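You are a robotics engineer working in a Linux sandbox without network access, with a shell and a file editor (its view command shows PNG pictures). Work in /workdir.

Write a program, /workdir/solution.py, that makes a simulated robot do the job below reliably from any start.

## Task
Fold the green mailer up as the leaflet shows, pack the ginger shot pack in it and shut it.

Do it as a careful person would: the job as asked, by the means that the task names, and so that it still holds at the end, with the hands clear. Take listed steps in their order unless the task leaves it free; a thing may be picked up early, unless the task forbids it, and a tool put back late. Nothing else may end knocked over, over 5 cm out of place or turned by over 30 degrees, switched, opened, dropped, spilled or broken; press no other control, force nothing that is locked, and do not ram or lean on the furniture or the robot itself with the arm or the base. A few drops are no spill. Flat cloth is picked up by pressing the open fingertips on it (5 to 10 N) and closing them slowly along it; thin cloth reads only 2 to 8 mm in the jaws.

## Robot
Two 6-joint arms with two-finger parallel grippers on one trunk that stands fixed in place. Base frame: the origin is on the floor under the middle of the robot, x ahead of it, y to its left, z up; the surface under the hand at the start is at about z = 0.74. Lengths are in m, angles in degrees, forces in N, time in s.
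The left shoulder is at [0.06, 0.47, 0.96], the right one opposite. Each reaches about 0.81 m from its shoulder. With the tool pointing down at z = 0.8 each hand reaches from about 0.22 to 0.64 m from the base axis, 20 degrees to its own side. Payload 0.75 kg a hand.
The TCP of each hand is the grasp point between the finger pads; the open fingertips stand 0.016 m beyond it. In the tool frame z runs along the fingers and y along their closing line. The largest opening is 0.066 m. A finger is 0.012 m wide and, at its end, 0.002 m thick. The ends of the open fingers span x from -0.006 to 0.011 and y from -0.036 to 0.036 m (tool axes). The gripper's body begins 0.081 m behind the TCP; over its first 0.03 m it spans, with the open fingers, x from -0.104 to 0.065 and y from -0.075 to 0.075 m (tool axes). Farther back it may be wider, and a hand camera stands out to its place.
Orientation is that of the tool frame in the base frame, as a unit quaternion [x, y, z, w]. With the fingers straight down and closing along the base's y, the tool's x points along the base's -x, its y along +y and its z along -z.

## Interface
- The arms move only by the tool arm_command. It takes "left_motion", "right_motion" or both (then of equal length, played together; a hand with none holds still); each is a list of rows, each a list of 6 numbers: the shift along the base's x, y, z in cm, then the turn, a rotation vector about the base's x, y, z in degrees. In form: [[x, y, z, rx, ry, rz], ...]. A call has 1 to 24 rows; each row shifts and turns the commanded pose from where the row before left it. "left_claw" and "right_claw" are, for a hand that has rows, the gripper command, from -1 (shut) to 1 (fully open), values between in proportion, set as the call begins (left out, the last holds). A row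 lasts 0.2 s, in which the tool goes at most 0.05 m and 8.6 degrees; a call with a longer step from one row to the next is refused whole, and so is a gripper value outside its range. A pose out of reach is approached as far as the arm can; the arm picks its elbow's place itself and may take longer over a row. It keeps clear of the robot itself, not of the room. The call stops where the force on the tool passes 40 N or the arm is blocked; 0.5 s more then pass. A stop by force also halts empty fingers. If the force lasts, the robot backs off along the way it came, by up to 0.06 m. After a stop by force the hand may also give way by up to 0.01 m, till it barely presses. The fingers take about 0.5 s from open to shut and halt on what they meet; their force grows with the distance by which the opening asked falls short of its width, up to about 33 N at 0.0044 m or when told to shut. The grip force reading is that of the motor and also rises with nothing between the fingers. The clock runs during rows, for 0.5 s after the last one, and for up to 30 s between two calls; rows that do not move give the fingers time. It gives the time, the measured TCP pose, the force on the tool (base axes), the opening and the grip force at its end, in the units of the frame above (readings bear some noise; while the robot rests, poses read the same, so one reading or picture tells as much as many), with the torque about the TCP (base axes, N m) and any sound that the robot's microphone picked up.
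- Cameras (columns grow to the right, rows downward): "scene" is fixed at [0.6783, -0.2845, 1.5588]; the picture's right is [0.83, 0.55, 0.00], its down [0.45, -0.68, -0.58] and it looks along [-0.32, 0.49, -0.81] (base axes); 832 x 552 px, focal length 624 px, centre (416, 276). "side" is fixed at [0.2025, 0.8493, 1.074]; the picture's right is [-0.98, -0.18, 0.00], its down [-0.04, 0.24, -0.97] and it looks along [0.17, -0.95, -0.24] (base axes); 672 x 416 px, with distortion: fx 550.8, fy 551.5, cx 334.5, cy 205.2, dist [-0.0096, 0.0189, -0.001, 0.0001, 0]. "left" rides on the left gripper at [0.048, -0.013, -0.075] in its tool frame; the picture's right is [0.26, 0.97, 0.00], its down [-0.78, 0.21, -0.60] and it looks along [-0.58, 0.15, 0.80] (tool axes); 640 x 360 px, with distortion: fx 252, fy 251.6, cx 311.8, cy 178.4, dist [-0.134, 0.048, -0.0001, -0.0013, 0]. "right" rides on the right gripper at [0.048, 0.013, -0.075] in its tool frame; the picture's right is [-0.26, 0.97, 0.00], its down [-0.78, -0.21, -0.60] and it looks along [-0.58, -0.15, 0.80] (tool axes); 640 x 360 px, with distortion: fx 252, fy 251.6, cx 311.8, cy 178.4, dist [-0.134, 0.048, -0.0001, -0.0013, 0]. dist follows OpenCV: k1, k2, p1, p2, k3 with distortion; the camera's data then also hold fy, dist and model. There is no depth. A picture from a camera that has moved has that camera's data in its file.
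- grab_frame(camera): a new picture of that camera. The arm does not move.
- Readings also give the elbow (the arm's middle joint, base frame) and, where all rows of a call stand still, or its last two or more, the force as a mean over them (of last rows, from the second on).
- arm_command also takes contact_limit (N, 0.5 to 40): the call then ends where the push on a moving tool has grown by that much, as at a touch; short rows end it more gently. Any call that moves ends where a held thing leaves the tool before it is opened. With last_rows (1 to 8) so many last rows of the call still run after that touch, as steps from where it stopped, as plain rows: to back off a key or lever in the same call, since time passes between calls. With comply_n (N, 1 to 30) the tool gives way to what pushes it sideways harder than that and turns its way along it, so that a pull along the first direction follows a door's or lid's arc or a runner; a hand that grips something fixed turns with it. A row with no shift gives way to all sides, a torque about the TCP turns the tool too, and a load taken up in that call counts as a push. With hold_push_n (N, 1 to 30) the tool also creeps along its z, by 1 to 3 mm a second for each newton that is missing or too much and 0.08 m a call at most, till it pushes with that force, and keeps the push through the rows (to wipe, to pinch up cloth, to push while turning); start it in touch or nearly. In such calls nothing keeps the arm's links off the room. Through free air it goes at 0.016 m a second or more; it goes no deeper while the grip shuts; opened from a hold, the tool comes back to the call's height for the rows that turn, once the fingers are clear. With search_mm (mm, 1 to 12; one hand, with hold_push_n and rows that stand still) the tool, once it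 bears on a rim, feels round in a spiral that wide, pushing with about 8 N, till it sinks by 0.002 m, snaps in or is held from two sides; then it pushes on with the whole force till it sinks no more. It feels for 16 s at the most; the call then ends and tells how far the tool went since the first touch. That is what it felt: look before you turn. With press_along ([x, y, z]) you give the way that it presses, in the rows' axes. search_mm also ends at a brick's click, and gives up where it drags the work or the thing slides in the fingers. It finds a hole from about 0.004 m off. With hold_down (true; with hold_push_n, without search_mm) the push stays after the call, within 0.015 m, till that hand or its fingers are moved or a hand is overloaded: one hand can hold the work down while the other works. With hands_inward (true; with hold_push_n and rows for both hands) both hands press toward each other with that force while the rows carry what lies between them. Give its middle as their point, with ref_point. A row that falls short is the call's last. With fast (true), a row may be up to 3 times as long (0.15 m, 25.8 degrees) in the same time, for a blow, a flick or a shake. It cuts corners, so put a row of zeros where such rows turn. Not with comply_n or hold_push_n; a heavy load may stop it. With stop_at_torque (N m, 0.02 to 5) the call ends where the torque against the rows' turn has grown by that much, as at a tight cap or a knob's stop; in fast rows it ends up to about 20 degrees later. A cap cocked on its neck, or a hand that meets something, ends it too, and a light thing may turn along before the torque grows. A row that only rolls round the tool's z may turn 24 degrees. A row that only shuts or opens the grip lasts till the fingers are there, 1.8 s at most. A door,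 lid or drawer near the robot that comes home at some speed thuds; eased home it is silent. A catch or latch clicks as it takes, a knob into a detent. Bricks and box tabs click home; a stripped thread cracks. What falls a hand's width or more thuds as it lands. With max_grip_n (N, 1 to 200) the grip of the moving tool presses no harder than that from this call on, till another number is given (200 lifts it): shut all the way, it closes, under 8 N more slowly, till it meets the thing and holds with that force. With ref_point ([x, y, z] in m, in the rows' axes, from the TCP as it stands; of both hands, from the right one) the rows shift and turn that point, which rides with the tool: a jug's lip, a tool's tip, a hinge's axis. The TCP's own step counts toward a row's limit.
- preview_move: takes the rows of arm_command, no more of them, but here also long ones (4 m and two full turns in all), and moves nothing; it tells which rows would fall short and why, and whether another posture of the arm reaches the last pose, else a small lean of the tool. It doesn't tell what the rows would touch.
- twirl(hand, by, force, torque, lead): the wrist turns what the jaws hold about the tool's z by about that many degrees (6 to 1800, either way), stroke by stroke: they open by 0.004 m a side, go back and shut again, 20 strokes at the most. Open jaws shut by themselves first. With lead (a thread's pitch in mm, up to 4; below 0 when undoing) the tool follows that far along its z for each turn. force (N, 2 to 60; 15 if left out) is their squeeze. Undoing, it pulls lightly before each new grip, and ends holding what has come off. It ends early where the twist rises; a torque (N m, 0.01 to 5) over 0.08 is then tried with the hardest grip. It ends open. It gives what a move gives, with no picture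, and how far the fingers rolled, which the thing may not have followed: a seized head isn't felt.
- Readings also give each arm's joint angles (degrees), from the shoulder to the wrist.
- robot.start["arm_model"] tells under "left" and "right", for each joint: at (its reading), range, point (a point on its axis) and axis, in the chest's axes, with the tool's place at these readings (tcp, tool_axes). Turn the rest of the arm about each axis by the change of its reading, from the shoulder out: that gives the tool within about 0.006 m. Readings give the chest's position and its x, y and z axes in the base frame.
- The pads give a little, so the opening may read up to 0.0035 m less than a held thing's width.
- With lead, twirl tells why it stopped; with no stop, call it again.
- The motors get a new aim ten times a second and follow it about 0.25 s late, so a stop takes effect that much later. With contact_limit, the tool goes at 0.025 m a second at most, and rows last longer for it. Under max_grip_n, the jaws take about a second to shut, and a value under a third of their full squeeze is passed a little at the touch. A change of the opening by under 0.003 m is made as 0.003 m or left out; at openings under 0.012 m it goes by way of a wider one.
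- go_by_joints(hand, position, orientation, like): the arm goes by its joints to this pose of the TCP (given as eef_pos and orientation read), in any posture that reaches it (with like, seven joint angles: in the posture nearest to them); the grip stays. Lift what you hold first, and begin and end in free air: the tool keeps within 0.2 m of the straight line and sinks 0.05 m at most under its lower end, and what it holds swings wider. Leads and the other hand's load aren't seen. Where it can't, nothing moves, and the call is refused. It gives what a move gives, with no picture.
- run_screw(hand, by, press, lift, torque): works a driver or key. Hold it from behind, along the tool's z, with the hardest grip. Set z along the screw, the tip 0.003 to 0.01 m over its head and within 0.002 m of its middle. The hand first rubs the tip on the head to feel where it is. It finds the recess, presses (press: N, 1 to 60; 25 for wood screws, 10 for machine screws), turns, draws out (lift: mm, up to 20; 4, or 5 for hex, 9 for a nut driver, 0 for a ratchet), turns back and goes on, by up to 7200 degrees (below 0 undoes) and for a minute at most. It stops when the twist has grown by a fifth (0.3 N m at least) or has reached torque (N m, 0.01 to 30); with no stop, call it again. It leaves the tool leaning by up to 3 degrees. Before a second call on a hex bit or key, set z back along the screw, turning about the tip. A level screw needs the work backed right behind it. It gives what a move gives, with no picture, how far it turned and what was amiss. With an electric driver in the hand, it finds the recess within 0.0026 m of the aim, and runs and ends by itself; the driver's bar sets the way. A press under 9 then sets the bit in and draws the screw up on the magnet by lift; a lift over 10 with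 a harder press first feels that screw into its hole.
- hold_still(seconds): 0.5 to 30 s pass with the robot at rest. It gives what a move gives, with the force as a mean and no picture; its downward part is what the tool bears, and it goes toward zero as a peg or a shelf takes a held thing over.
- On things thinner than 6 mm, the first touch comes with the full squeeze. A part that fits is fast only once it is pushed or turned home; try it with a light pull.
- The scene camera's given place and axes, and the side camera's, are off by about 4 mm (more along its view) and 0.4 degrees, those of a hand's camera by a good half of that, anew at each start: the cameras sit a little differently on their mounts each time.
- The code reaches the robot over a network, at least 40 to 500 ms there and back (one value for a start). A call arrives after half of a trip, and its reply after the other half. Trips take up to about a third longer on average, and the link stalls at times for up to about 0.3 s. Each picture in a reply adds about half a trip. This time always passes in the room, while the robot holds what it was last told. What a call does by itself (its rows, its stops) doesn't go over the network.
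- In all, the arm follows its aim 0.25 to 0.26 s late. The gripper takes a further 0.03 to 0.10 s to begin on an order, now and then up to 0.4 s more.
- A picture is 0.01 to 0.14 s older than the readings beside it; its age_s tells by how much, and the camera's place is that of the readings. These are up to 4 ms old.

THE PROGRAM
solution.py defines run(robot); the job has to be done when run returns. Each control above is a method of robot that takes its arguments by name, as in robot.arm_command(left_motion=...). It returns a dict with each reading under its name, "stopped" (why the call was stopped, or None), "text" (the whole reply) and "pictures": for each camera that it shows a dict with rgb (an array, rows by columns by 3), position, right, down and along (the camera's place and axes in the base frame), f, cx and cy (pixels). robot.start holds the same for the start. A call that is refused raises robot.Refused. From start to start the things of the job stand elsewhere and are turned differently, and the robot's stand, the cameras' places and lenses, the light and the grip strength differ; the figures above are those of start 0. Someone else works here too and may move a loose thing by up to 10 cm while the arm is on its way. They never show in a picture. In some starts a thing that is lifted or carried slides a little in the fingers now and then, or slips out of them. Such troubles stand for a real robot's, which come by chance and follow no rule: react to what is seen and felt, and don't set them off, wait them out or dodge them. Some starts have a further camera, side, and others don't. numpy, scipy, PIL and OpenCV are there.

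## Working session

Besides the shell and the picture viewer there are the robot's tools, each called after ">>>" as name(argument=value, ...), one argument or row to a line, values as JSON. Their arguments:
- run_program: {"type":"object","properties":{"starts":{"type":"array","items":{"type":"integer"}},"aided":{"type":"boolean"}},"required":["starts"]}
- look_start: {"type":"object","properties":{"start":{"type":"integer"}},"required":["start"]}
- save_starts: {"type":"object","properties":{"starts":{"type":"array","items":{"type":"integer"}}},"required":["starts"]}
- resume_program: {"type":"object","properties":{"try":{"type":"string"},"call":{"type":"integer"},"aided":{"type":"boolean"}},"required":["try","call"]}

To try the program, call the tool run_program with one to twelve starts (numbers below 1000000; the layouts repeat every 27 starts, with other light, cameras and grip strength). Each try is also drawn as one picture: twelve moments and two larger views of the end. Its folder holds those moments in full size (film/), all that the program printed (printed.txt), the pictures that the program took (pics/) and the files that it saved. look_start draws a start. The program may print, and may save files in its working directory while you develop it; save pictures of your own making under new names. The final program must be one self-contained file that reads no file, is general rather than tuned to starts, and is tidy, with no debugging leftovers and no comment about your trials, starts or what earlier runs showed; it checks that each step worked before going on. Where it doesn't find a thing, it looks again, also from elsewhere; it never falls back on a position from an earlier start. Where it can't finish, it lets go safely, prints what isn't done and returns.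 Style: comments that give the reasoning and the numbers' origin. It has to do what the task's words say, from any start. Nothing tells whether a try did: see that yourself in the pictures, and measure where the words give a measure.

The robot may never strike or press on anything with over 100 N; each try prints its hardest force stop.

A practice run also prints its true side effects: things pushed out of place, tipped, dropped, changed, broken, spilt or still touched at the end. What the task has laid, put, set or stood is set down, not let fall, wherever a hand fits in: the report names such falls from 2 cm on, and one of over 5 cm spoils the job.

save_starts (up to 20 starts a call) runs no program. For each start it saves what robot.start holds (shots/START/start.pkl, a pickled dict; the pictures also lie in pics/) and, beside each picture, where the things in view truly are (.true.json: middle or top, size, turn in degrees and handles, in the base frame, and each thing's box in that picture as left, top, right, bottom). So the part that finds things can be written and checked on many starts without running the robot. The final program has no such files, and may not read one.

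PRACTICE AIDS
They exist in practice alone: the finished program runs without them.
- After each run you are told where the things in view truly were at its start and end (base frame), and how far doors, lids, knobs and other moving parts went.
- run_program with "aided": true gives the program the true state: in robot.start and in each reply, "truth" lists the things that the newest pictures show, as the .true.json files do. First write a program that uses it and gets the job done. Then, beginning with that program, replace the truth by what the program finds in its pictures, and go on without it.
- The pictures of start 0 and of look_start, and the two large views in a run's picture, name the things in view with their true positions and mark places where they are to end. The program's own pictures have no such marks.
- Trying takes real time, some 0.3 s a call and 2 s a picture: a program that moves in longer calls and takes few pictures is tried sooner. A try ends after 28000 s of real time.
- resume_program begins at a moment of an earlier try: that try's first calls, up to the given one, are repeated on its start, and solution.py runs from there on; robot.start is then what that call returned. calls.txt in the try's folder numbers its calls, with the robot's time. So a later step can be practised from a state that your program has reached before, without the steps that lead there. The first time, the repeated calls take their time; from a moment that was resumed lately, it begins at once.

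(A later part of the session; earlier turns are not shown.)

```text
truly, at the end (base frame, m): green mailer middle [0.366, 0.002, 0.741], turned -95.0 degrees; ginger shot pack middle [0.369, 0.0, 0.761], turned -97.0 degrees; green mailer inside top [0.37, 0.002, 0.743], turned -95.0 degrees; green mailer left wall top middle [0.374, 0.087, 0.789], turned to 91.7 degrees (shut 90.0, open 0.0); green mailer right wall top middle [0.359, -0.082, 0.789], turned to 94.4 degrees (shut 90.0, open 0.0); green mailer right outer wall middle [0.358, -0.086, 0.766], turned to 89.4 degrees (shut 90.0, open 0.0); green mailer left outer wall middle [0.375, 0.091, 0.766], turned to 89.4 degrees (shut 90.0, open 0.0); green mailer left front ear middle [0.344, 0.09, 0.764], turned to 89.4 degrees (shut 90.0, open 0.0); green mailer right back ear middle [0.388, -0.085, 0.764], turned to 89.5 degrees (shut 90.0, open 0.0); green mailer left inner wall middle [0.374, 0.084, 0.766], turned to 87.5 degrees (shut 90.0, open 0.0); green mailer right inner wall middle [0.359, -0.079, 0.765], turned to 84.7 degrees (shut 90.0, open 0.0); green mailer left lid wing middle [0.373, 0.076, 0.77], turned to 101.9 degrees (shut 90.0, open 0.0); green mailer right lid wing middle [0.36, -0.07, 0.77], turned to 103.2 degrees (shut 90.0, open 0.0); green mailer right front ear middle [0.328, -0.08, 0.764], turned to 89.4 degrees (shut 90.0, open 0.0); green mailer left back ear middle [0.403, 0.085, 0.763], turned to 89.5 degrees (shut 90.0, open 0.0); kale wad middle [0.381, -0.35, 0.764], turned -85.0 degrees
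truly, parts that move: green mailer right front ear turns from 90 (shut) to 0 (open) degrees: -0 at the start, -14.5 to 147.6 on the way, 89.4 at the end; green mailer right inner wall turns from 90 (shut) to 0 (open) degrees: 0 at the start, 0 to 99.6 on the way, 84.7 at the end; green mailer right wall top turns from 90 (shut) to 0 (open) degrees: 0 at the start, -0.1 to 99.2 on the way, 94.4 at the end; green mailer right outer wall turns from 90 (shut) to 0 (open) degrees: -0 at the start, -0 to 90.7 on the way, 89.4 at the end; green mailer left back ear turns from 90 (shut) to 0 (open) degrees: 0 at the start, -22.5 to 144.7 on the way, 89.5 at the end; green mailer right back ear turns from 90 (shut) to 0 (open) degrees: 0 at the start, -22.5 to 151.4 on the way, 89.5 at the end; green mailer back wall turns from 90 (shut) to 0 (open) degrees: -0 at the start, -0 to 145.9 on the way, 91.5 at the end; green mailer left lid wing turns from 90 (shut) to 0 (open) degrees: 0 at the start, 0 to 172 on the way, 101.9 at the end
The mailer is folded, packed and shut.

start 472: the program ran to its end; ended at 1167 s after 637 calls; force stops 0; side effects: none; picture: runs/113_start472/film.png
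truly, at the start (base frame, m): green mailer middle [0.339, 0.064, 0.741], turned -103.0 degrees; ginger shot pack middle [0.548, -0.167, 0.758], turned -60.0 degrees; green mailer inside top [0.343, 0.063, 0.743], turned -103.0 degrees; green mailer left outer wall middle [0.364, 0.174, 0.741], turned to -0.0 degrees (shut 90.0, open 0.0); green mailer front wall middle [0.265, 0.08, 0.741], turned to 0.0 degrees (shut 90.0, open 0.0); green mailer left front ear middle [0.289, 0.185, 0.741], turned to -0.0 degrees (shut 90.0, open 0.0); green mailer left wall top middle [0.37, 0.2, 0.741], turned to 0.0 degrees (shut 90.0, open 0.0); green mailer right inner wall middle [0.303, -0.099, 0.741], turned to 0.0 degrees (shut 90.0, open 0.0); green mailer right wall top middle [0.309, -0.073, 0.741], turned to 0.0 degrees (shut 90.0, open 0.0); green mailer back wall middle [0.414, 0.047, 0.741], turned to -0.0 degrees (shut 90.0, open 0.0); green mailer left back ear middle [0.436, 0.153, 0.741], turned to 0.0 degrees (shut 90.0, open 0.0); green mailer right outer wall middle [0.315, -0.046, 0.741], turned to 0.0 degrees (shut 90.0, open 0.0); green mailer left inner wall middle [0.375, 0.227, 0.741], turned to 0.0 degrees (shut 90.0, open 0.0); green mailer right front ear middle [0.243, -0.025, 0.741], turned to -0.0 degrees (shut 90.0, open 0.0); green mailer right back ear middle [0.389, -0.057, 0.741], turned to 0.0 degrees (shut 90.0, open 0.0); green mailer left lid wing middle [0.509, 0.123, 0.741], turned to 0.0 degrees (shut 90.0, open 0.0)
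truly, at the end (base frame, m): green mailer middle [0.361, 0.009, 0.741], turned -98.0 degrees; ginger shot pack middle [0.364, 0.01, 0.761], turned -100.0 degrees; green mailer inside top [0.365, 0.009, 0.743], turned -98.0 degrees; green mailer right wall top middle [0.35, -0.075, 0.789], turned to 92.5 degrees (shut 90.0, open 0.0); green mailer left wall top middle [0.373, 0.094, 0.789], turned to 94.2 degrees (shut 90.0, open 0.0); green mailer right outer wall middle [0.349, -0.079, 0.766], turned to 89.4 degrees (shut 90.0, open 0.0); green mailer left front ear middle [0.343, 0.098, 0.764], turned to 89.4 degrees (shut 90.0, open 0.0); green mailer left outer wall middle [0.374, 0.097, 0.766], turned to 89.4 degrees (shut 90.0, open 0.0); green mailer right back ear middle [0.379, -0.079, 0.763], turned to 89.5 degrees (shut 90.0, open 0.0); green mailer right inner wall middle [0.35, -0.072, 0.766], turned to 86.7 degrees (shut 90.0, open 0.0); pineapple cube middle [0.36, -0.325, 0.764], turned -111.0 degrees; green mailer left inner wall middle [0.373, 0.09, 0.765], turned to 84.9 degrees (shut 90.0, open 0.0); kale wad middle [0.431, -0.3, 0.764], turned -85.0 degrees; green mailer right lid wing middle [0.351, -0.063, 0.77], turned to 103.3 degrees (shut 90.0, open 0.0); green mailer left lid wing middle [0.371, 0.082, 0.77], turned to 101.5 degrees (shut 90.0, open 0.0); green mailer right front ear middle [0.32, -0.071, 0.764], turned to 89.4 degrees (shut 90.0, open 0.0)
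truly, parts that move: green mailer left outer wall turns from 90 (shut) to 0 (open) degrees: -0 at the start, -0 to 90.6 on the way, 89.4 at the end; green mailer front wall turns from 90 (shut) to 0 (open) degrees: 0 at the start, 0 to 141.2 on the way, 89 at the end; green mailer left front ear turns from 90 (shut) to 0 (open) degrees: -0 at the start, -14.1 to 143.5 on the way, 89.4 at the end; green mailer left wall top turns from 90 (shut) to 0 (open) degrees: 0 at the start, 0 to 99.2 on the way, 94.2 at the end; green mailer right inner wall turns from 90 (shut) to 0 (open) degrees: 0 at the start, 0 to 100.1 on the way, 86.7 at the end; green mailer right wall top turns from 90 (shut) to 0 (open) degrees: 0 at the start, -0.1 to 99.5 on the way, 92.5 at the end; green mailer back wall turns from 90 (shut) to 0 (open) degrees: -0 at the start, -0 to 147.5 on the way, 91.5 at the end; green mailer left back ear turns from 90 (shut) to 0 (open) degrees: 0 at the start, -27.1 to 149.5 on the way, 89.5 at the end
The mailer is folded, packed and shut.

start 473: the program ran to its end; ended at 1242 s after 616 calls; force stops 0; side effects: none; picture: runs/113_start473/film.png
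truly, at the start (base frame, m): green mailer middle [0.332, -0.045, 0.741], turned -83.0 degrees; ginger shot pack middle [0.639, -0.229, 0.758], turned -149.0 degrees; green mailer inside top [0.336, -0.044, 0.743], turned -83.0 degrees; green mailer left outer wall middle [0.319, 0.067, 0.741], turned to -0.0 degrees (shut 90.0, open 0.0); green mailer left wall top middle [0.316, 0.094, 0.741], turned to 0.0 degrees (shut 90.0, open 0.0); green mailer left back ear middle [0.395, 0.071, 0.741], turned to 0.0 degrees (shut 90.0, open 0.0); green mailer left inner wall middle [0.313, 0.121, 0.741], turned to 0.0 degrees (shut 90.0, open 0.0); green mailer left front ear middle [0.245, 0.054, 0.741], turned to -0.0 degrees (shut 90.0, open 0.0); pineapple cube middle [0.41, -0.375, 0.764], turned -111.0 degrees; green mailer back wall middle [0.408, -0.036, 0.741], turned to -0.0 degrees (shut 90.0, open 0.0); kale wad middle [0.481, -0.35, 0.764], turned -85.0 degrees; green mailer left lid wing middle [0.473, 0.066, 0.741], turned to 0.0 degrees (shut 90.0, open 0.0); kale wad middle [0.477, -0.407, 0.764], turned -98.0 degrees; pineapple cube middle [0.405, -0.435, 0.764], turned -97.0 degrees; green mailer front wall middle [0.257, -0.053, 0.741], turned to 0.0 degrees (shut 90.0, open 0.0); green mailer lid middle [0.483, -0.027, 0.741], turned to -0.0 degrees (shut 90.0, open 0.0)
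truly, at the end (base frame, m): green mailer middle [0.365, -0.001, 0.741], turned -96.0 degrees; ginger shot pack middle [0.366, -0.002, 0.761], turned -97.0 degrees; green mailer inside top [0.369, -0.001, 0.743], turned -96.0 degrees; green mailer right wall top middle [0.355, -0.085, 0.789], turned to 94.4 degrees (shut 90.0, open 0.0); green mailer left wall top middle [0.374, 0.084, 0.789], turned to 91.2 degrees (shut 90.0, open 0.0); green mailer right outer wall middle [0.355, -0.089, 0.766], turned to 89.4 degrees (shut 90.0, open 0.0); green mailer left front ear middle [0.344, 0.087, 0.764], turned to 89.4 degrees (shut 90.0, open 0.0); green mailer left outer wall middle [0.375, 0.087, 0.766], turned to 89.4 degrees (shut 90.0, open 0.0); green mailer right inner wall middle [0.356, -0.082, 0.765], turned to 84.8 degrees (shut 90.0, open 0.0); green mailer right back ear middle [0.385, -0.089, 0.764], turned to 89.5 degrees (shut 90.0, open 0.0); green mailer right front ear middle [0.325, -0.082, 0.764], turned to 89.4 degrees (shut 90.0, open 0.0); green mailer right lid wing middle [0.357, -0.073, 0.77], turned to 103.3 degrees (shut 90.0, open 0.0); green mailer left inner wall middle [0.374, 0.08, 0.766], turned to 88.0 degrees (shut 90.0, open 0.0); green mailer left lid wing middle [0.373, 0.072, 0.77], turned to 101.6 degrees (shut 90.0, open 0.0); green mailer left back ear middle [0.404, 0.08, 0.763], turned to 89.5 degrees (shut 90.0, open 0.0); pineapple cube middle [0.41, -0.375, 0.764], turned -111.0 degrees
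truly, parts that move: green mailer left outer wall turns from 90 (shut) to 0 (open) degrees: -0 at the start, -0 to 90.6 on the way, 89.4 at the end; green mailer left wall top turns from 90 (shut) to 0 (open) degrees: 0 at the start, 0 to 98.3 on the way, 91.2 at the end; green mailer left back ear turns from 90 (shut) to 0 (open) degrees: 0 at the start, -11.1 to 148.5 on the way, 89.5 at the end; green mailer left inner wall turns from 90 (shut) to 0 (open) degrees: 0 at the start, 0 to 100 on the way, 88 at the end; green mailer left front ear turns from 90 (shut) to 0 (open) degrees: -0 at the start, -8.4 to 143.2 on the way, 89.4 at the end; green mailer back wall turns from 90 (shut) to 0 (open) degrees: -0 at the start, -0 to 141.4 on the way, 91.5 at the end; green mailer left lid wing turns from 90 (shut) to 0 (open) degrees: 0 at the start, 0 to 172 on the way, 101.6 at the end; green mailer front wall turns from 90 (shut) to 0 (open) degrees: 0 at the start, 0 to 138.5 on the way, 89.1 at the end
The mailer is folded, packed and shut.

start 474: the program ran to its end; ended at 1568 s after 816 calls; force stops 0; side effects: none; picture: runs/113_start474/film.png
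truly, at the start (base frame, m): green mailer middle [0.388, 0.069, 0.741], turned -118.0 degrees; ginger shot pack middle [0.48, -0.217, 0.758], turned 104.0 degrees; green mailer inside top [0.392, 0.068, 0.743], turned -118.0 degrees; green mailer left front ear middle [0.373, 0.2, 0.741], turned to -0.0 degrees (shut 90.0, open 0.0); green mailer left outer wall middle [0.441, 0.169, 0.741], turned to -0.0 degrees (shut 90.0, open 0.0); green mailer left wall top middle [0.454, 0.193, 0.741], turned to 0.0 degrees (shut 90.0, open 0.0); green mailer front wall middle [0.321, 0.106, 0.741], turned to 0.0 degrees (shut 90.0, open 0.0); green mailer left inner wall middle [0.467, 0.216, 0.741], turned to 0.0 degrees (shut 90.0, open 0.0); green mailer left back ear middle [0.505, 0.129, 0.741], turned to 0.0 degrees (shut 90.0, open 0.0); green mailer back wall middle [0.456, 0.033, 0.741], turned to -0.0 degrees (shut 90.0, open 0.0); green mailer right front ear middle [0.271, 0.01, 0.741], turned to -0.0 degrees (shut 90.0, open 0.0); green mailer right outer wall middle [0.335, -0.03, 0.741], turned to 0.0 degrees (shut 90.0, open 0.0); green mailer left lid wing middle [0.567, 0.08, 0.741], turned to 0.0 degrees (shut 90.0, open 0.0); green mailer lid middle [0.521, -0.002, 0.741], turned to -0.0 degrees (shut 90.0, open 0.0); green mailer right back ear middle [0.403, -0.061, 0.741], turned to 0.0 degrees (shut 90.0, open 0.0); green mailer right wall top middle [0.322, -0.054, 0.741], turned to 0.0 degrees (shut 90.0, open 0.0)
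truly, at the end (base frame, m): green mailer middle [0.359, 0.014, 0.741], turned -100.0 degrees; ginger shot pack middle [0.354, 0.014, 0.761], turned 84.0 degrees; green mailer inside top [0.363, 0.013, 0.743], turned -100.0 degrees; green mailer right wall top middle [0.344, -0.07, 0.789], turned to 93.5 degrees (shut 90.0, open 0.0); green mailer left wall top middle [0.373, 0.098, 0.79], turned to 88.2 degrees (shut 90.0, open 0.0); green mailer right outer wall middle [0.344, -0.073, 0.766], turned to 89.4 degrees (shut 90.0, open 0.0); green mailer left front ear middle [0.343, 0.103, 0.764], turned to 89.4 degrees (shut 90.0, open 0.0); green mailer right back ear middle [0.373, -0.075, 0.764], turned to 89.5 degrees (shut 90.0, open 0.0); green mailer left outer wall middle [0.373, 0.101, 0.766], turned to 89.4 degrees (shut 90.0, open 0.0); green mailer right inner wall middle [0.345, -0.066, 0.765], turned to 85.6 degrees (shut 90.0, open 0.0); green mailer right lid wing middle [0.346, -0.058, 0.77], turned to 103.3 degrees (shut 90.0, open 0.0); green mailer left inner wall middle [0.372, 0.094, 0.766], turned to 91.0 degrees (shut 90.0, open 0.0); green mailer right front ear middle [0.315, -0.065, 0.764], turned to 89.4 degrees (shut 90.0, open 0.0); green mailer left lid wing middle [0.371, 0.087, 0.77], turned to 101.7 degrees (shut 90.0, open 0.0); green mailer left back ear middle [0.402, 0.093, 0.764], turned to 89.5 degrees (shut 90.0, open 0.0); kale wad middle [0.431, -0.35, 0.764], turned -85.0 degrees
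truly, parts that move: green mailer left front ear turns from 90 (shut) to 0 (open) degrees: -0 at the start, -11.5 to 142.1 on the way, 89.4 at the end; green mailer left outer wall turns from 90 (shut) to 0 (open) degrees: -0 at the start, -0 to 90.6 on the way, 89.4 at the end; green mailer left wall top turns from 90 (shut) to 0 (open) degrees: 0 at the start, 0 to 99.1 on the way, 88.2 at the end; green mailer front wall turns from 90 (shut) to 0 (open) degrees: 0 at the start, 0 to 140 on the way, 89.1 at the end; green mailer left inner wall turns from 90 (shut) to 0 (open) degrees: 0 at the start, 0 to 99.7 on the way, 91 at the end; green mailer left back ear turns from 90 (shut) to 0 (open) degrees: 0 at the start, -11 to 146.8 on the way, 89.5 at the end; green mailer back wall turns from 90 (shut) to 0 (open) degrees: -0 at the start, -0 to 141.3 on the way, 91.4 at the end; green mailer right front ear turns from 90 (shut) to 0 (open) degrees: -0 at the start, -11.5 to 152.7 on the way, 89.4 at the end
While laying the blank out: the pack has slipped out of the fingers.
While raising the back wall: the back wall does not come off the table.
The mailer is folded, packed and shut.

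start 475: the program ran to its end; ended at 1190 s after 655 calls; force stops 0; side effects: none; picture: runs/113_start475/film.png
truly, at the start (base frame, m): green mailer middle [0.362, -0.028, 0.741], turned -96.0 degrees; ginger shot pack middle [0.538, -0.243, 0.758], turned -98.0 degrees; green mailer inside top [0.366, -0.028, 0.743], turned -96.0 degrees; kale wad middle [0.381, -0.35, 0.764], turned -85.0 degrees; pineapple cube middle [0.31, -0.375, 0.764], turned -111.0 degrees; kale wad middle [0.377, -0.407, 0.764], turned -98.0 degrees; green mailer right inner wall middle [0.345, -0.193, 0.741], turned to 0.0 degrees (shut 90.0, open 0.0); green mailer right wall top middle [0.348, -0.167, 0.741], turned to 0.0 degrees (shut 90.0, open 0.0); pineapple cube middle [0.305, -0.435, 0.764], turned -97.0 degrees; green mailer right outer wall middle [0.35, -0.139, 0.741], turned to 0.0 degrees (shut 90.0, open 0.0); green mailer right back ear middle [0.426, -0.142, 0.741], turned to 0.0 degrees (shut 90.0, open 0.0); small chopping board middle [0.345, -0.435, 0.746], turned -90.0 degrees; green mailer left outer wall middle [0.374, 0.084, 0.741], turned to -0.0 degrees (shut 90.0, open 0.0); green mailer left wall top middle [0.377, 0.112, 0.741], turned to 0.0 degrees (shut 90.0, open 0.0); kale wad middle [0.385, -0.465, 0.764], turned -110.0 degrees; green mailer left front ear middle [0.299, 0.087, 0.741], turned to -0.0 degrees (shut 90.0, open 0.0)
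truly, at the end (base frame, m): green mailer middle [0.361, 0.003, 0.741], turned -100.0 degrees; ginger shot pack middle [0.36, 0.003, 0.761], turned -98.0 degrees; green mailer inside top [0.365, 0.003, 0.743], turned -100.0 degrees; green mailer right wall top middle [0.347, -0.081, 0.79], turned to 88.9 degrees (shut 90.0, open 0.0); green mailer left wall top middle [0.376, 0.087, 0.789], turned to 91.0 degrees (shut 90.0, open 0.0); green mailer left front ear middle [0.346, 0.092, 0.764], turned to 89.4 degrees (shut 90.0, open 0.0); green mailer right outer wall middle [0.347, -0.084, 0.766], turned to 89.4 degrees (shut 90.0, open 0.0); green mailer left outer wall middle [0.376, 0.091, 0.766], turned to 89.4 degrees (shut 90.0, open 0.0); green mailer right back ear middle [0.376, -0.085, 0.764], turned to 89.5 degrees (shut 90.0, open 0.0); green mailer right inner wall middle [0.348, -0.077, 0.766], turned to 90.3 degrees (shut 90.0, open 0.0); green mailer left inner wall middle [0.375, 0.084, 0.766], turned to 88.2 degrees (shut 90.0, open 0.0); green mailer right lid wing middle [0.349, -0.069, 0.77], turned to 102.9 degrees (shut 90.0, open 0.0); green mailer right front ear middle [0.317, -0.075, 0.764], turned to 89.4 degrees (shut 90.0, open 0.0); green mailer left lid wing middle [0.374, 0.076, 0.77], turned to 101.4 degrees (shut 90.0, open 0.0); green mailer left back ear middle [0.405, 0.082, 0.764], turned to 89.5 degrees (shut 90.0, open 0.0); kale wad middle [0.381, -0.35, 0.764], turned -85.0 degrees
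truly, parts that move: green mailer right inner wall turns from 90 (shut) to 0 (open) degrees: 0 at the start, 0 to 109.6 on the way, 90.3 at the end; green mailer right wall top turns from 90 (shut) to 0 (open) degrees: 0 at the start, -0.2 to 99.1 on the way, 88.9 at the end; green mailer right outer wall turns from 90 (shut) to 0 (open) degrees: 0 at the start, 0 to 90.6 on the way, 89.4 at the end; green mailer right back ear turns from 90 (shut) to 0 (open) degrees: 0 at the start, -27.7 to 149.8 on the way, 89.5 at the end; green mailer left outer wall turns from 90 (shut) to 0 (open) degrees: -0 at the start, -0 to 90.6 on the way, 89.4 at the end; green mailer left wall top turns from 90 (shut) to 0 (open) degrees: 0 at the start, 0 to 98.4 on the way, 91 at the end; green mailer left front ear turns from 90 (shut) to 0 (open) degrees: -0 at the start, -13.5 to 147.4 on the way, 89.4 at the end; green mailer right front ear turns from 90 (shut) to 0 (open) degrees: -0 at the start, -13.5 to 150.7 on the way, 89.4 at the end
The mailer is folded, packed and shut.

start 476: the program ran to its end; ended at 1193 s after 651 calls; force stops 0; side effects: none; picture: runs/113_start476/film.png
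truly, at the start (base frame, m): green mailer middle [0.297, 0.07, 0.741], turned -89.0 degrees; ginger shot pack middle [0.436, -0.109, 0.758], turned 72.0 degrees; green mailer inside top [0.301, 0.07, 0.743], turned -89.0 degrees; green mailer left back ear middle [0.37, 0.179, 0.741], turned to 0.0 degrees (shut 90.0, open 0.0); green mailer right inner wall middle [0.301, -0.097, 0.741], turned to 0.0 degrees (shut 90.0, open 0.0); green mailer left lid wing middle [0.448, 0.167, 0.741], turned to 0.0 degrees (shut 90.0, open 0.0); green mailer right wall top middle [0.3, -0.07, 0.741], turned to 0.0 degrees (shut 90.0, open 0.0); green mailer right back ear middle [0.375, -0.036, 0.741], turned to 0.0 degrees (shut 90.0, open 0.0); green mailer right outer wall middle [0.3, -0.043, 0.741], turned to -0.0 degrees (shut 90.0, open 0.0); green mailer left wall top middle [0.295, 0.21, 0.741], turned to 0.0 degrees (shut 90.0, open 0.0); green mailer left inner wall middle [0.294, 0.237, 0.741], turned to 0.0 degrees (shut 90.0, open 0.0); green mailer left outer wall middle [0.295, 0.182, 0.741], turned to -0.0 degrees (shut 90.0, open 0.0); green mailer right lid wing middle [0.452, -0.021, 0.741], turned to 0.0 degrees (shut 90.0, open 0.0); kale wad middle [0.381, -0.25, 0.764], turned -85.0 degrees; green mailer right front ear middle [0.224, -0.039, 0.741], turned to -0.0 degrees (shut 90.0, open 0.0); green mailer back wall middle [0.374, 0.071, 0.741], turned to -0.0 degrees (shut 90.0, open 0.0)
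truly, at the end (base frame, m): green mailer middle [0.366, 0.002, 0.741], turned -96.0 degrees; ginger shot pack middle [0.369, 0.002, 0.761], turned 83.0 degrees; green mailer inside top [0.37, 0.002, 0.743], turned -96.0 degrees; kale wad middle [0.381, -0.25, 0.764], turned -85.0 degrees; pineapple cube middle [0.31, -0.275, 0.764], turned -111.0 degrees; green mailer right wall top middle [0.357, -0.082, 0.789], turned to 93.4 degrees (shut 90.0, open 0.0); green mailer left wall top middle [0.375, 0.087, 0.789], turned to 94.0 degrees (shut 90.0, open 0.0); kale wad middle [0.377, -0.307, 0.764], turned -98.0 degrees; green mailer right outer wall middle [0.356, -0.086, 0.766], turned to 89.4 degrees (shut 90.0, open 0.0); green mailer left front ear middle [0.345, 0.09, 0.764], turned to 89.4 degrees (shut 90.0, open 0.0); green mailer left outer wall middle [0.375, 0.09, 0.766], turned to 89.4 degrees (shut 90.0, open 0.0); green mailer right back ear middle [0.386, -0.085, 0.763], turned to 89.5 degrees (shut 90.0, open 0.0); green mailer right inner wall middle [0.357, -0.079, 0.765], turned to 85.7 degrees (shut 90.0, open 0.0); green mailer right front ear middle [0.326, -0.079, 0.764], turned to 89.4 degrees (shut 90.0, open 0.0); green mailer right lid wing middle [0.358, -0.07, 0.77], turned to 103.1 degrees (shut 90.0, open 0.0); green mailer left inner wall middle [0.374, 0.083, 0.765], turned to 85.1 degrees (shut 90.0, open 0.0)
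truly, parts that move: green mailer left back ear turns from 90 (shut) to 0 (open) degrees: 0 at the start, -16 to 146.4 on the way, 89.5 at the end; green mailer right inner wall turns from 90 (shut) to 0 (open) degrees: 0 at the start, 0 to 108.4 on the way, 85.7 at the end; green mailer left lid wing turns from 90 (shut) to 0 (open) degrees: 0 at the start, 0 to 172 on the way, 101.5 at the end; green mailer right wall top turns from 90 (shut) to 0 (open) degrees: 0 at the start, -0.2 to 98.7 on the way, 93.4 at the end; green mailer right back ear turns from 90 (shut) to 0 (open) degrees: 0 at the start, -16 to 149.8 on the way, 89.5 at the end; green mailer right outer wall turns from 90 (shut) to 0 (open) degrees: -0 at the start, -0 to 90.5 on the way, 89.4 at the end; green mailer left wall top turns from 90 (shut) to 0 (open) degrees: 0 at the start, 0 to 99.8 on the way, 94 at the end; green mailer left inner wall turns from 90 (shut) to 0 (open) degrees: 0 at the start, 0 to 99.6 on the way, 85.1 at the end
The mailer is folded, packed and shut.

start 483: the program ran to its end; ended at 1182 s after 662 calls; force stops 0; side effects: none; picture: runs/113_start483/film.png
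truly, at the start (base frame, m): green mailer middle [0.367, 0.115, 0.741], turned -74.0 degrees; ginger shot pack middle [0.508, -0.115, 0.758], turned 46.0 degrees; green mailer inside top [0.371, 0.116, 0.743], turned -74.0 degrees; green mailer right inner wall middle [0.412, -0.045, 0.741], turned to 0.0 degrees (shut 90.0, open 0.0); pineapple cube middle [0.41, -0.275, 0.764], turned -111.0 degrees; kale wad middle [0.481, -0.25, 0.764], turned -85.0 degrees; green mailer right wall top middle [0.405, -0.02, 0.741], turned to 0.0 degrees (shut 90.0, open 0.0); green mailer right outer wall middle [0.397, 0.007, 0.741], turned to 0.0 degrees (shut 90.0, open 0.0); green mailer right front ear middle [0.323, -0.009, 0.741], turned to -0.0 degrees (shut 90.0, open 0.0); kale wad middle [0.477, -0.307, 0.764], turned -98.0 degrees; green mailer right back ear middle [0.468, 0.032, 0.741], turned to 0.0 degrees (shut 90.0, open 0.0); pineapple cube middle [0.405, -0.335, 0.764], turned -97.0 degrees; small chopping board middle [0.445, -0.335, 0.746], turned -90.0 degrees; green mailer left wall top middle [0.329, 0.25, 0.741], turned to 0.0 degrees (shut 90.0, open 0.0); green mailer left outer wall middle [0.337, 0.224, 0.741], turned to -0.0 degrees (shut 90.0, open 0.0); green mailer left inner wall middle [0.322, 0.276, 0.741], turned to 0.0 degrees (shut 90.0, open 0.0)
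truly, at the end (base frame, m): green mailer middle [0.366, 0.003, 0.741], turned -92.0 degrees; ginger shot pack middle [0.365, 0.004, 0.761], turned -94.0 degrees; green mailer inside top [0.37, 0.003, 0.743], turned -92.0 degrees; pineapple cube middle [0.41, -0.275, 0.764], turned -111.0 degrees; green mailer right wall top middle [0.362, -0.082, 0.79], turned to 84.2 degrees (shut 90.0, open 0.0); green mailer left wall top middle [0.369, 0.088, 0.789], turned to 93.7 degrees (shut 90.0, open 0.0); green mailer right outer wall middle [0.362, -0.085, 0.766], turned to 89.4 degrees (shut 90.0, open 0.0); green mailer left outer wall middle [0.369, 0.092, 0.766], turned to 89.4 degrees (shut 90.0, open 0.0); green mailer right inner wall middle [0.362, -0.078, 0.767], turned to 94.9 degrees (shut 90.0, open 0.0); green mailer left front ear middle [0.339, 0.089, 0.764], turned to 89.4 degrees (shut 90.0, open 0.0); green mailer right front ear middle [0.332, -0.081, 0.764], turned to 89.4 degrees (shut 90.0, open 0.0); green mailer right back ear middle [0.392, -0.083, 0.764], turned to 89.5 degrees (shut 90.0, open 0.0); green mailer right lid wing middle [0.363, -0.07, 0.77], turned to 103.4 degrees (shut 90.0, open 0.0); green mailer left inner wall middle [0.369, 0.084, 0.765], turned to 85.5 degrees (shut 90.0, open 0.0); green mailer left lid wing middle [0.369, 0.076, 0.77], turned to 101.9 degrees (shut 90.0, open 0.0); kale wad middle [0.481, -0.25, 0.764], turned -85.0 degrees
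truly, parts that move: green mailer right inner wall turns from 90 (shut) to 0 (open) degrees: 0 at the start, 0 to 108.8 on the way, 94.9 at the end; green mailer right wall top turns from 90 (shut) to 0 (open) degrees: 0 at the start, -0.2 to 98 on the way, 84.2 at the end; green mailer right outer wall turns from 90 (shut) to 0 (open) degrees: 0 at the start, 0 to 90.5 on the way, 89.4 at the end; green mailer right front ear turns from 90 (shut) to 0 (open) degrees: -0 at the start, -7.1 to 147.3 on the way, 89.4 at the end; green mailer right back ear turns from 90 (shut) to 0 (open) degrees: 0 at the start, -14.5 to 146.9 on the way, 89.5 at the end; green mailer left wall top turns from 90 (shut) to 0 (open) degrees: 0 at the start, 0 to 99.9 on the way, 93.7 at the end; green mailer left outer wall turns from 90 (shut) to 0 (open) degrees: -0 at the start, -0 to 90.6 on the way, 89.4 at the end; green mailer left inner wall turns from 90 (shut) to 0 (open) degrees: 0 at the start, 0 to 99.9 on the way, 85.5 at the end
The mailer is folded, packed and shut.
```

```bash
cd /workdir; python3 - <<'E'
import cv2,glob,numpy as np
T=[]
for d in sorted(glob.glob('runs/113_*')):
    f=sorted(glob.glob(d+'/pics/*right.png'),key=lambda f:int(f.split('/')[-1].split('_')[0]))[-1]
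    im=cv2.imread(f)[50:280,165:475].copy()
    cv2.putText(im,d.split('start')[-1],(4,18),0,.6,(255,255,255),2);T.append(im)
cv2.imwrite('view/b.png',np.vstack([np.hstack(T[i:i+4]) for i in range(0,len(T),4)]))
E
cmp solution.py tools/final_113.py && cmp solution.py runs/113_start474/solution.py && echo same; grep -n -i "truth\|open(\|pickle\|start [0-9]\|trial" solution.py
```

```text
same
624:            trials = []
628:                trials.append((card - other - 15 * change ** 2, best[name]))
629:            best[name] = max(trials)[1]
```

View /workdir/view/b.png

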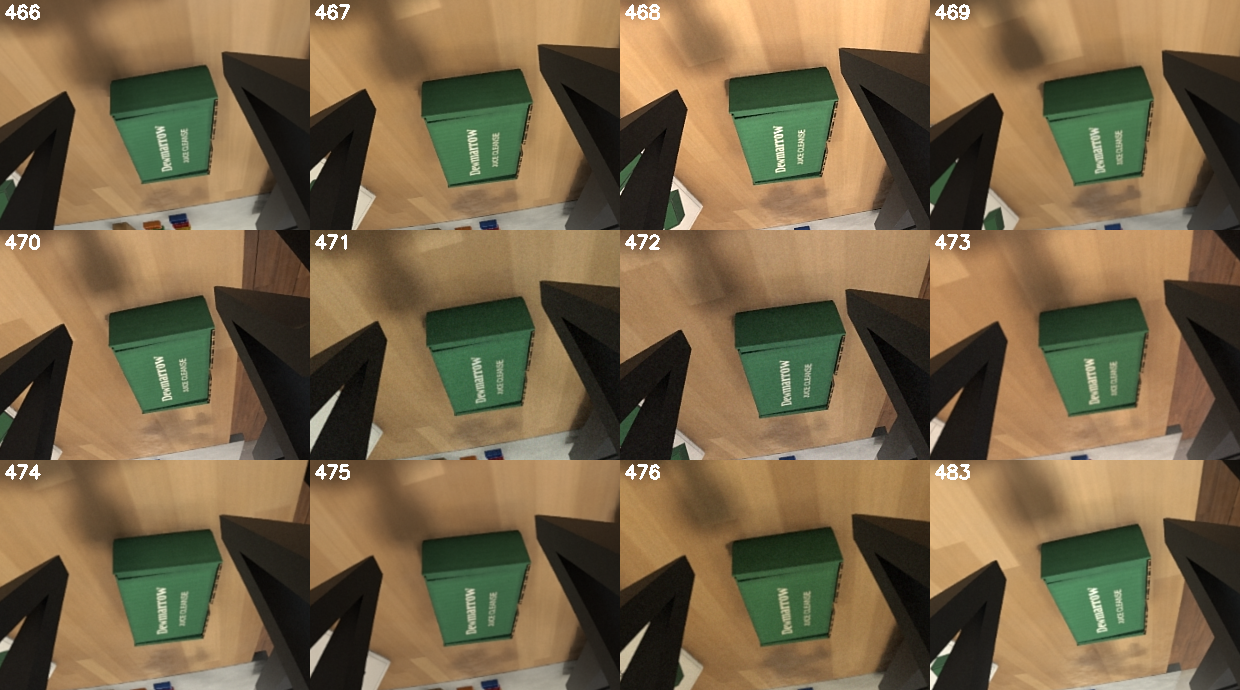

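View /workdir/runs/113_start474/film.png

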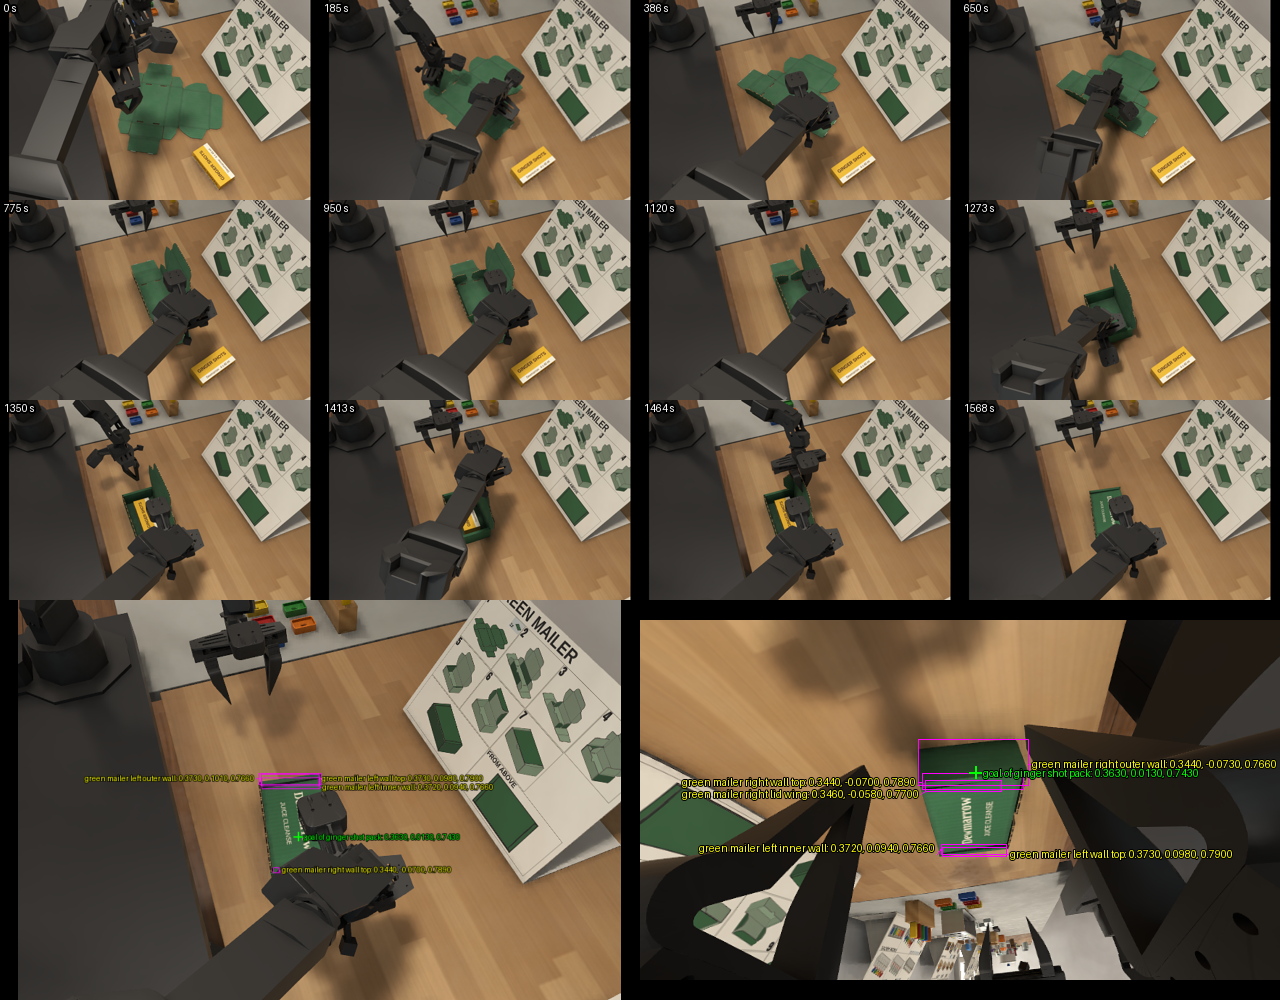

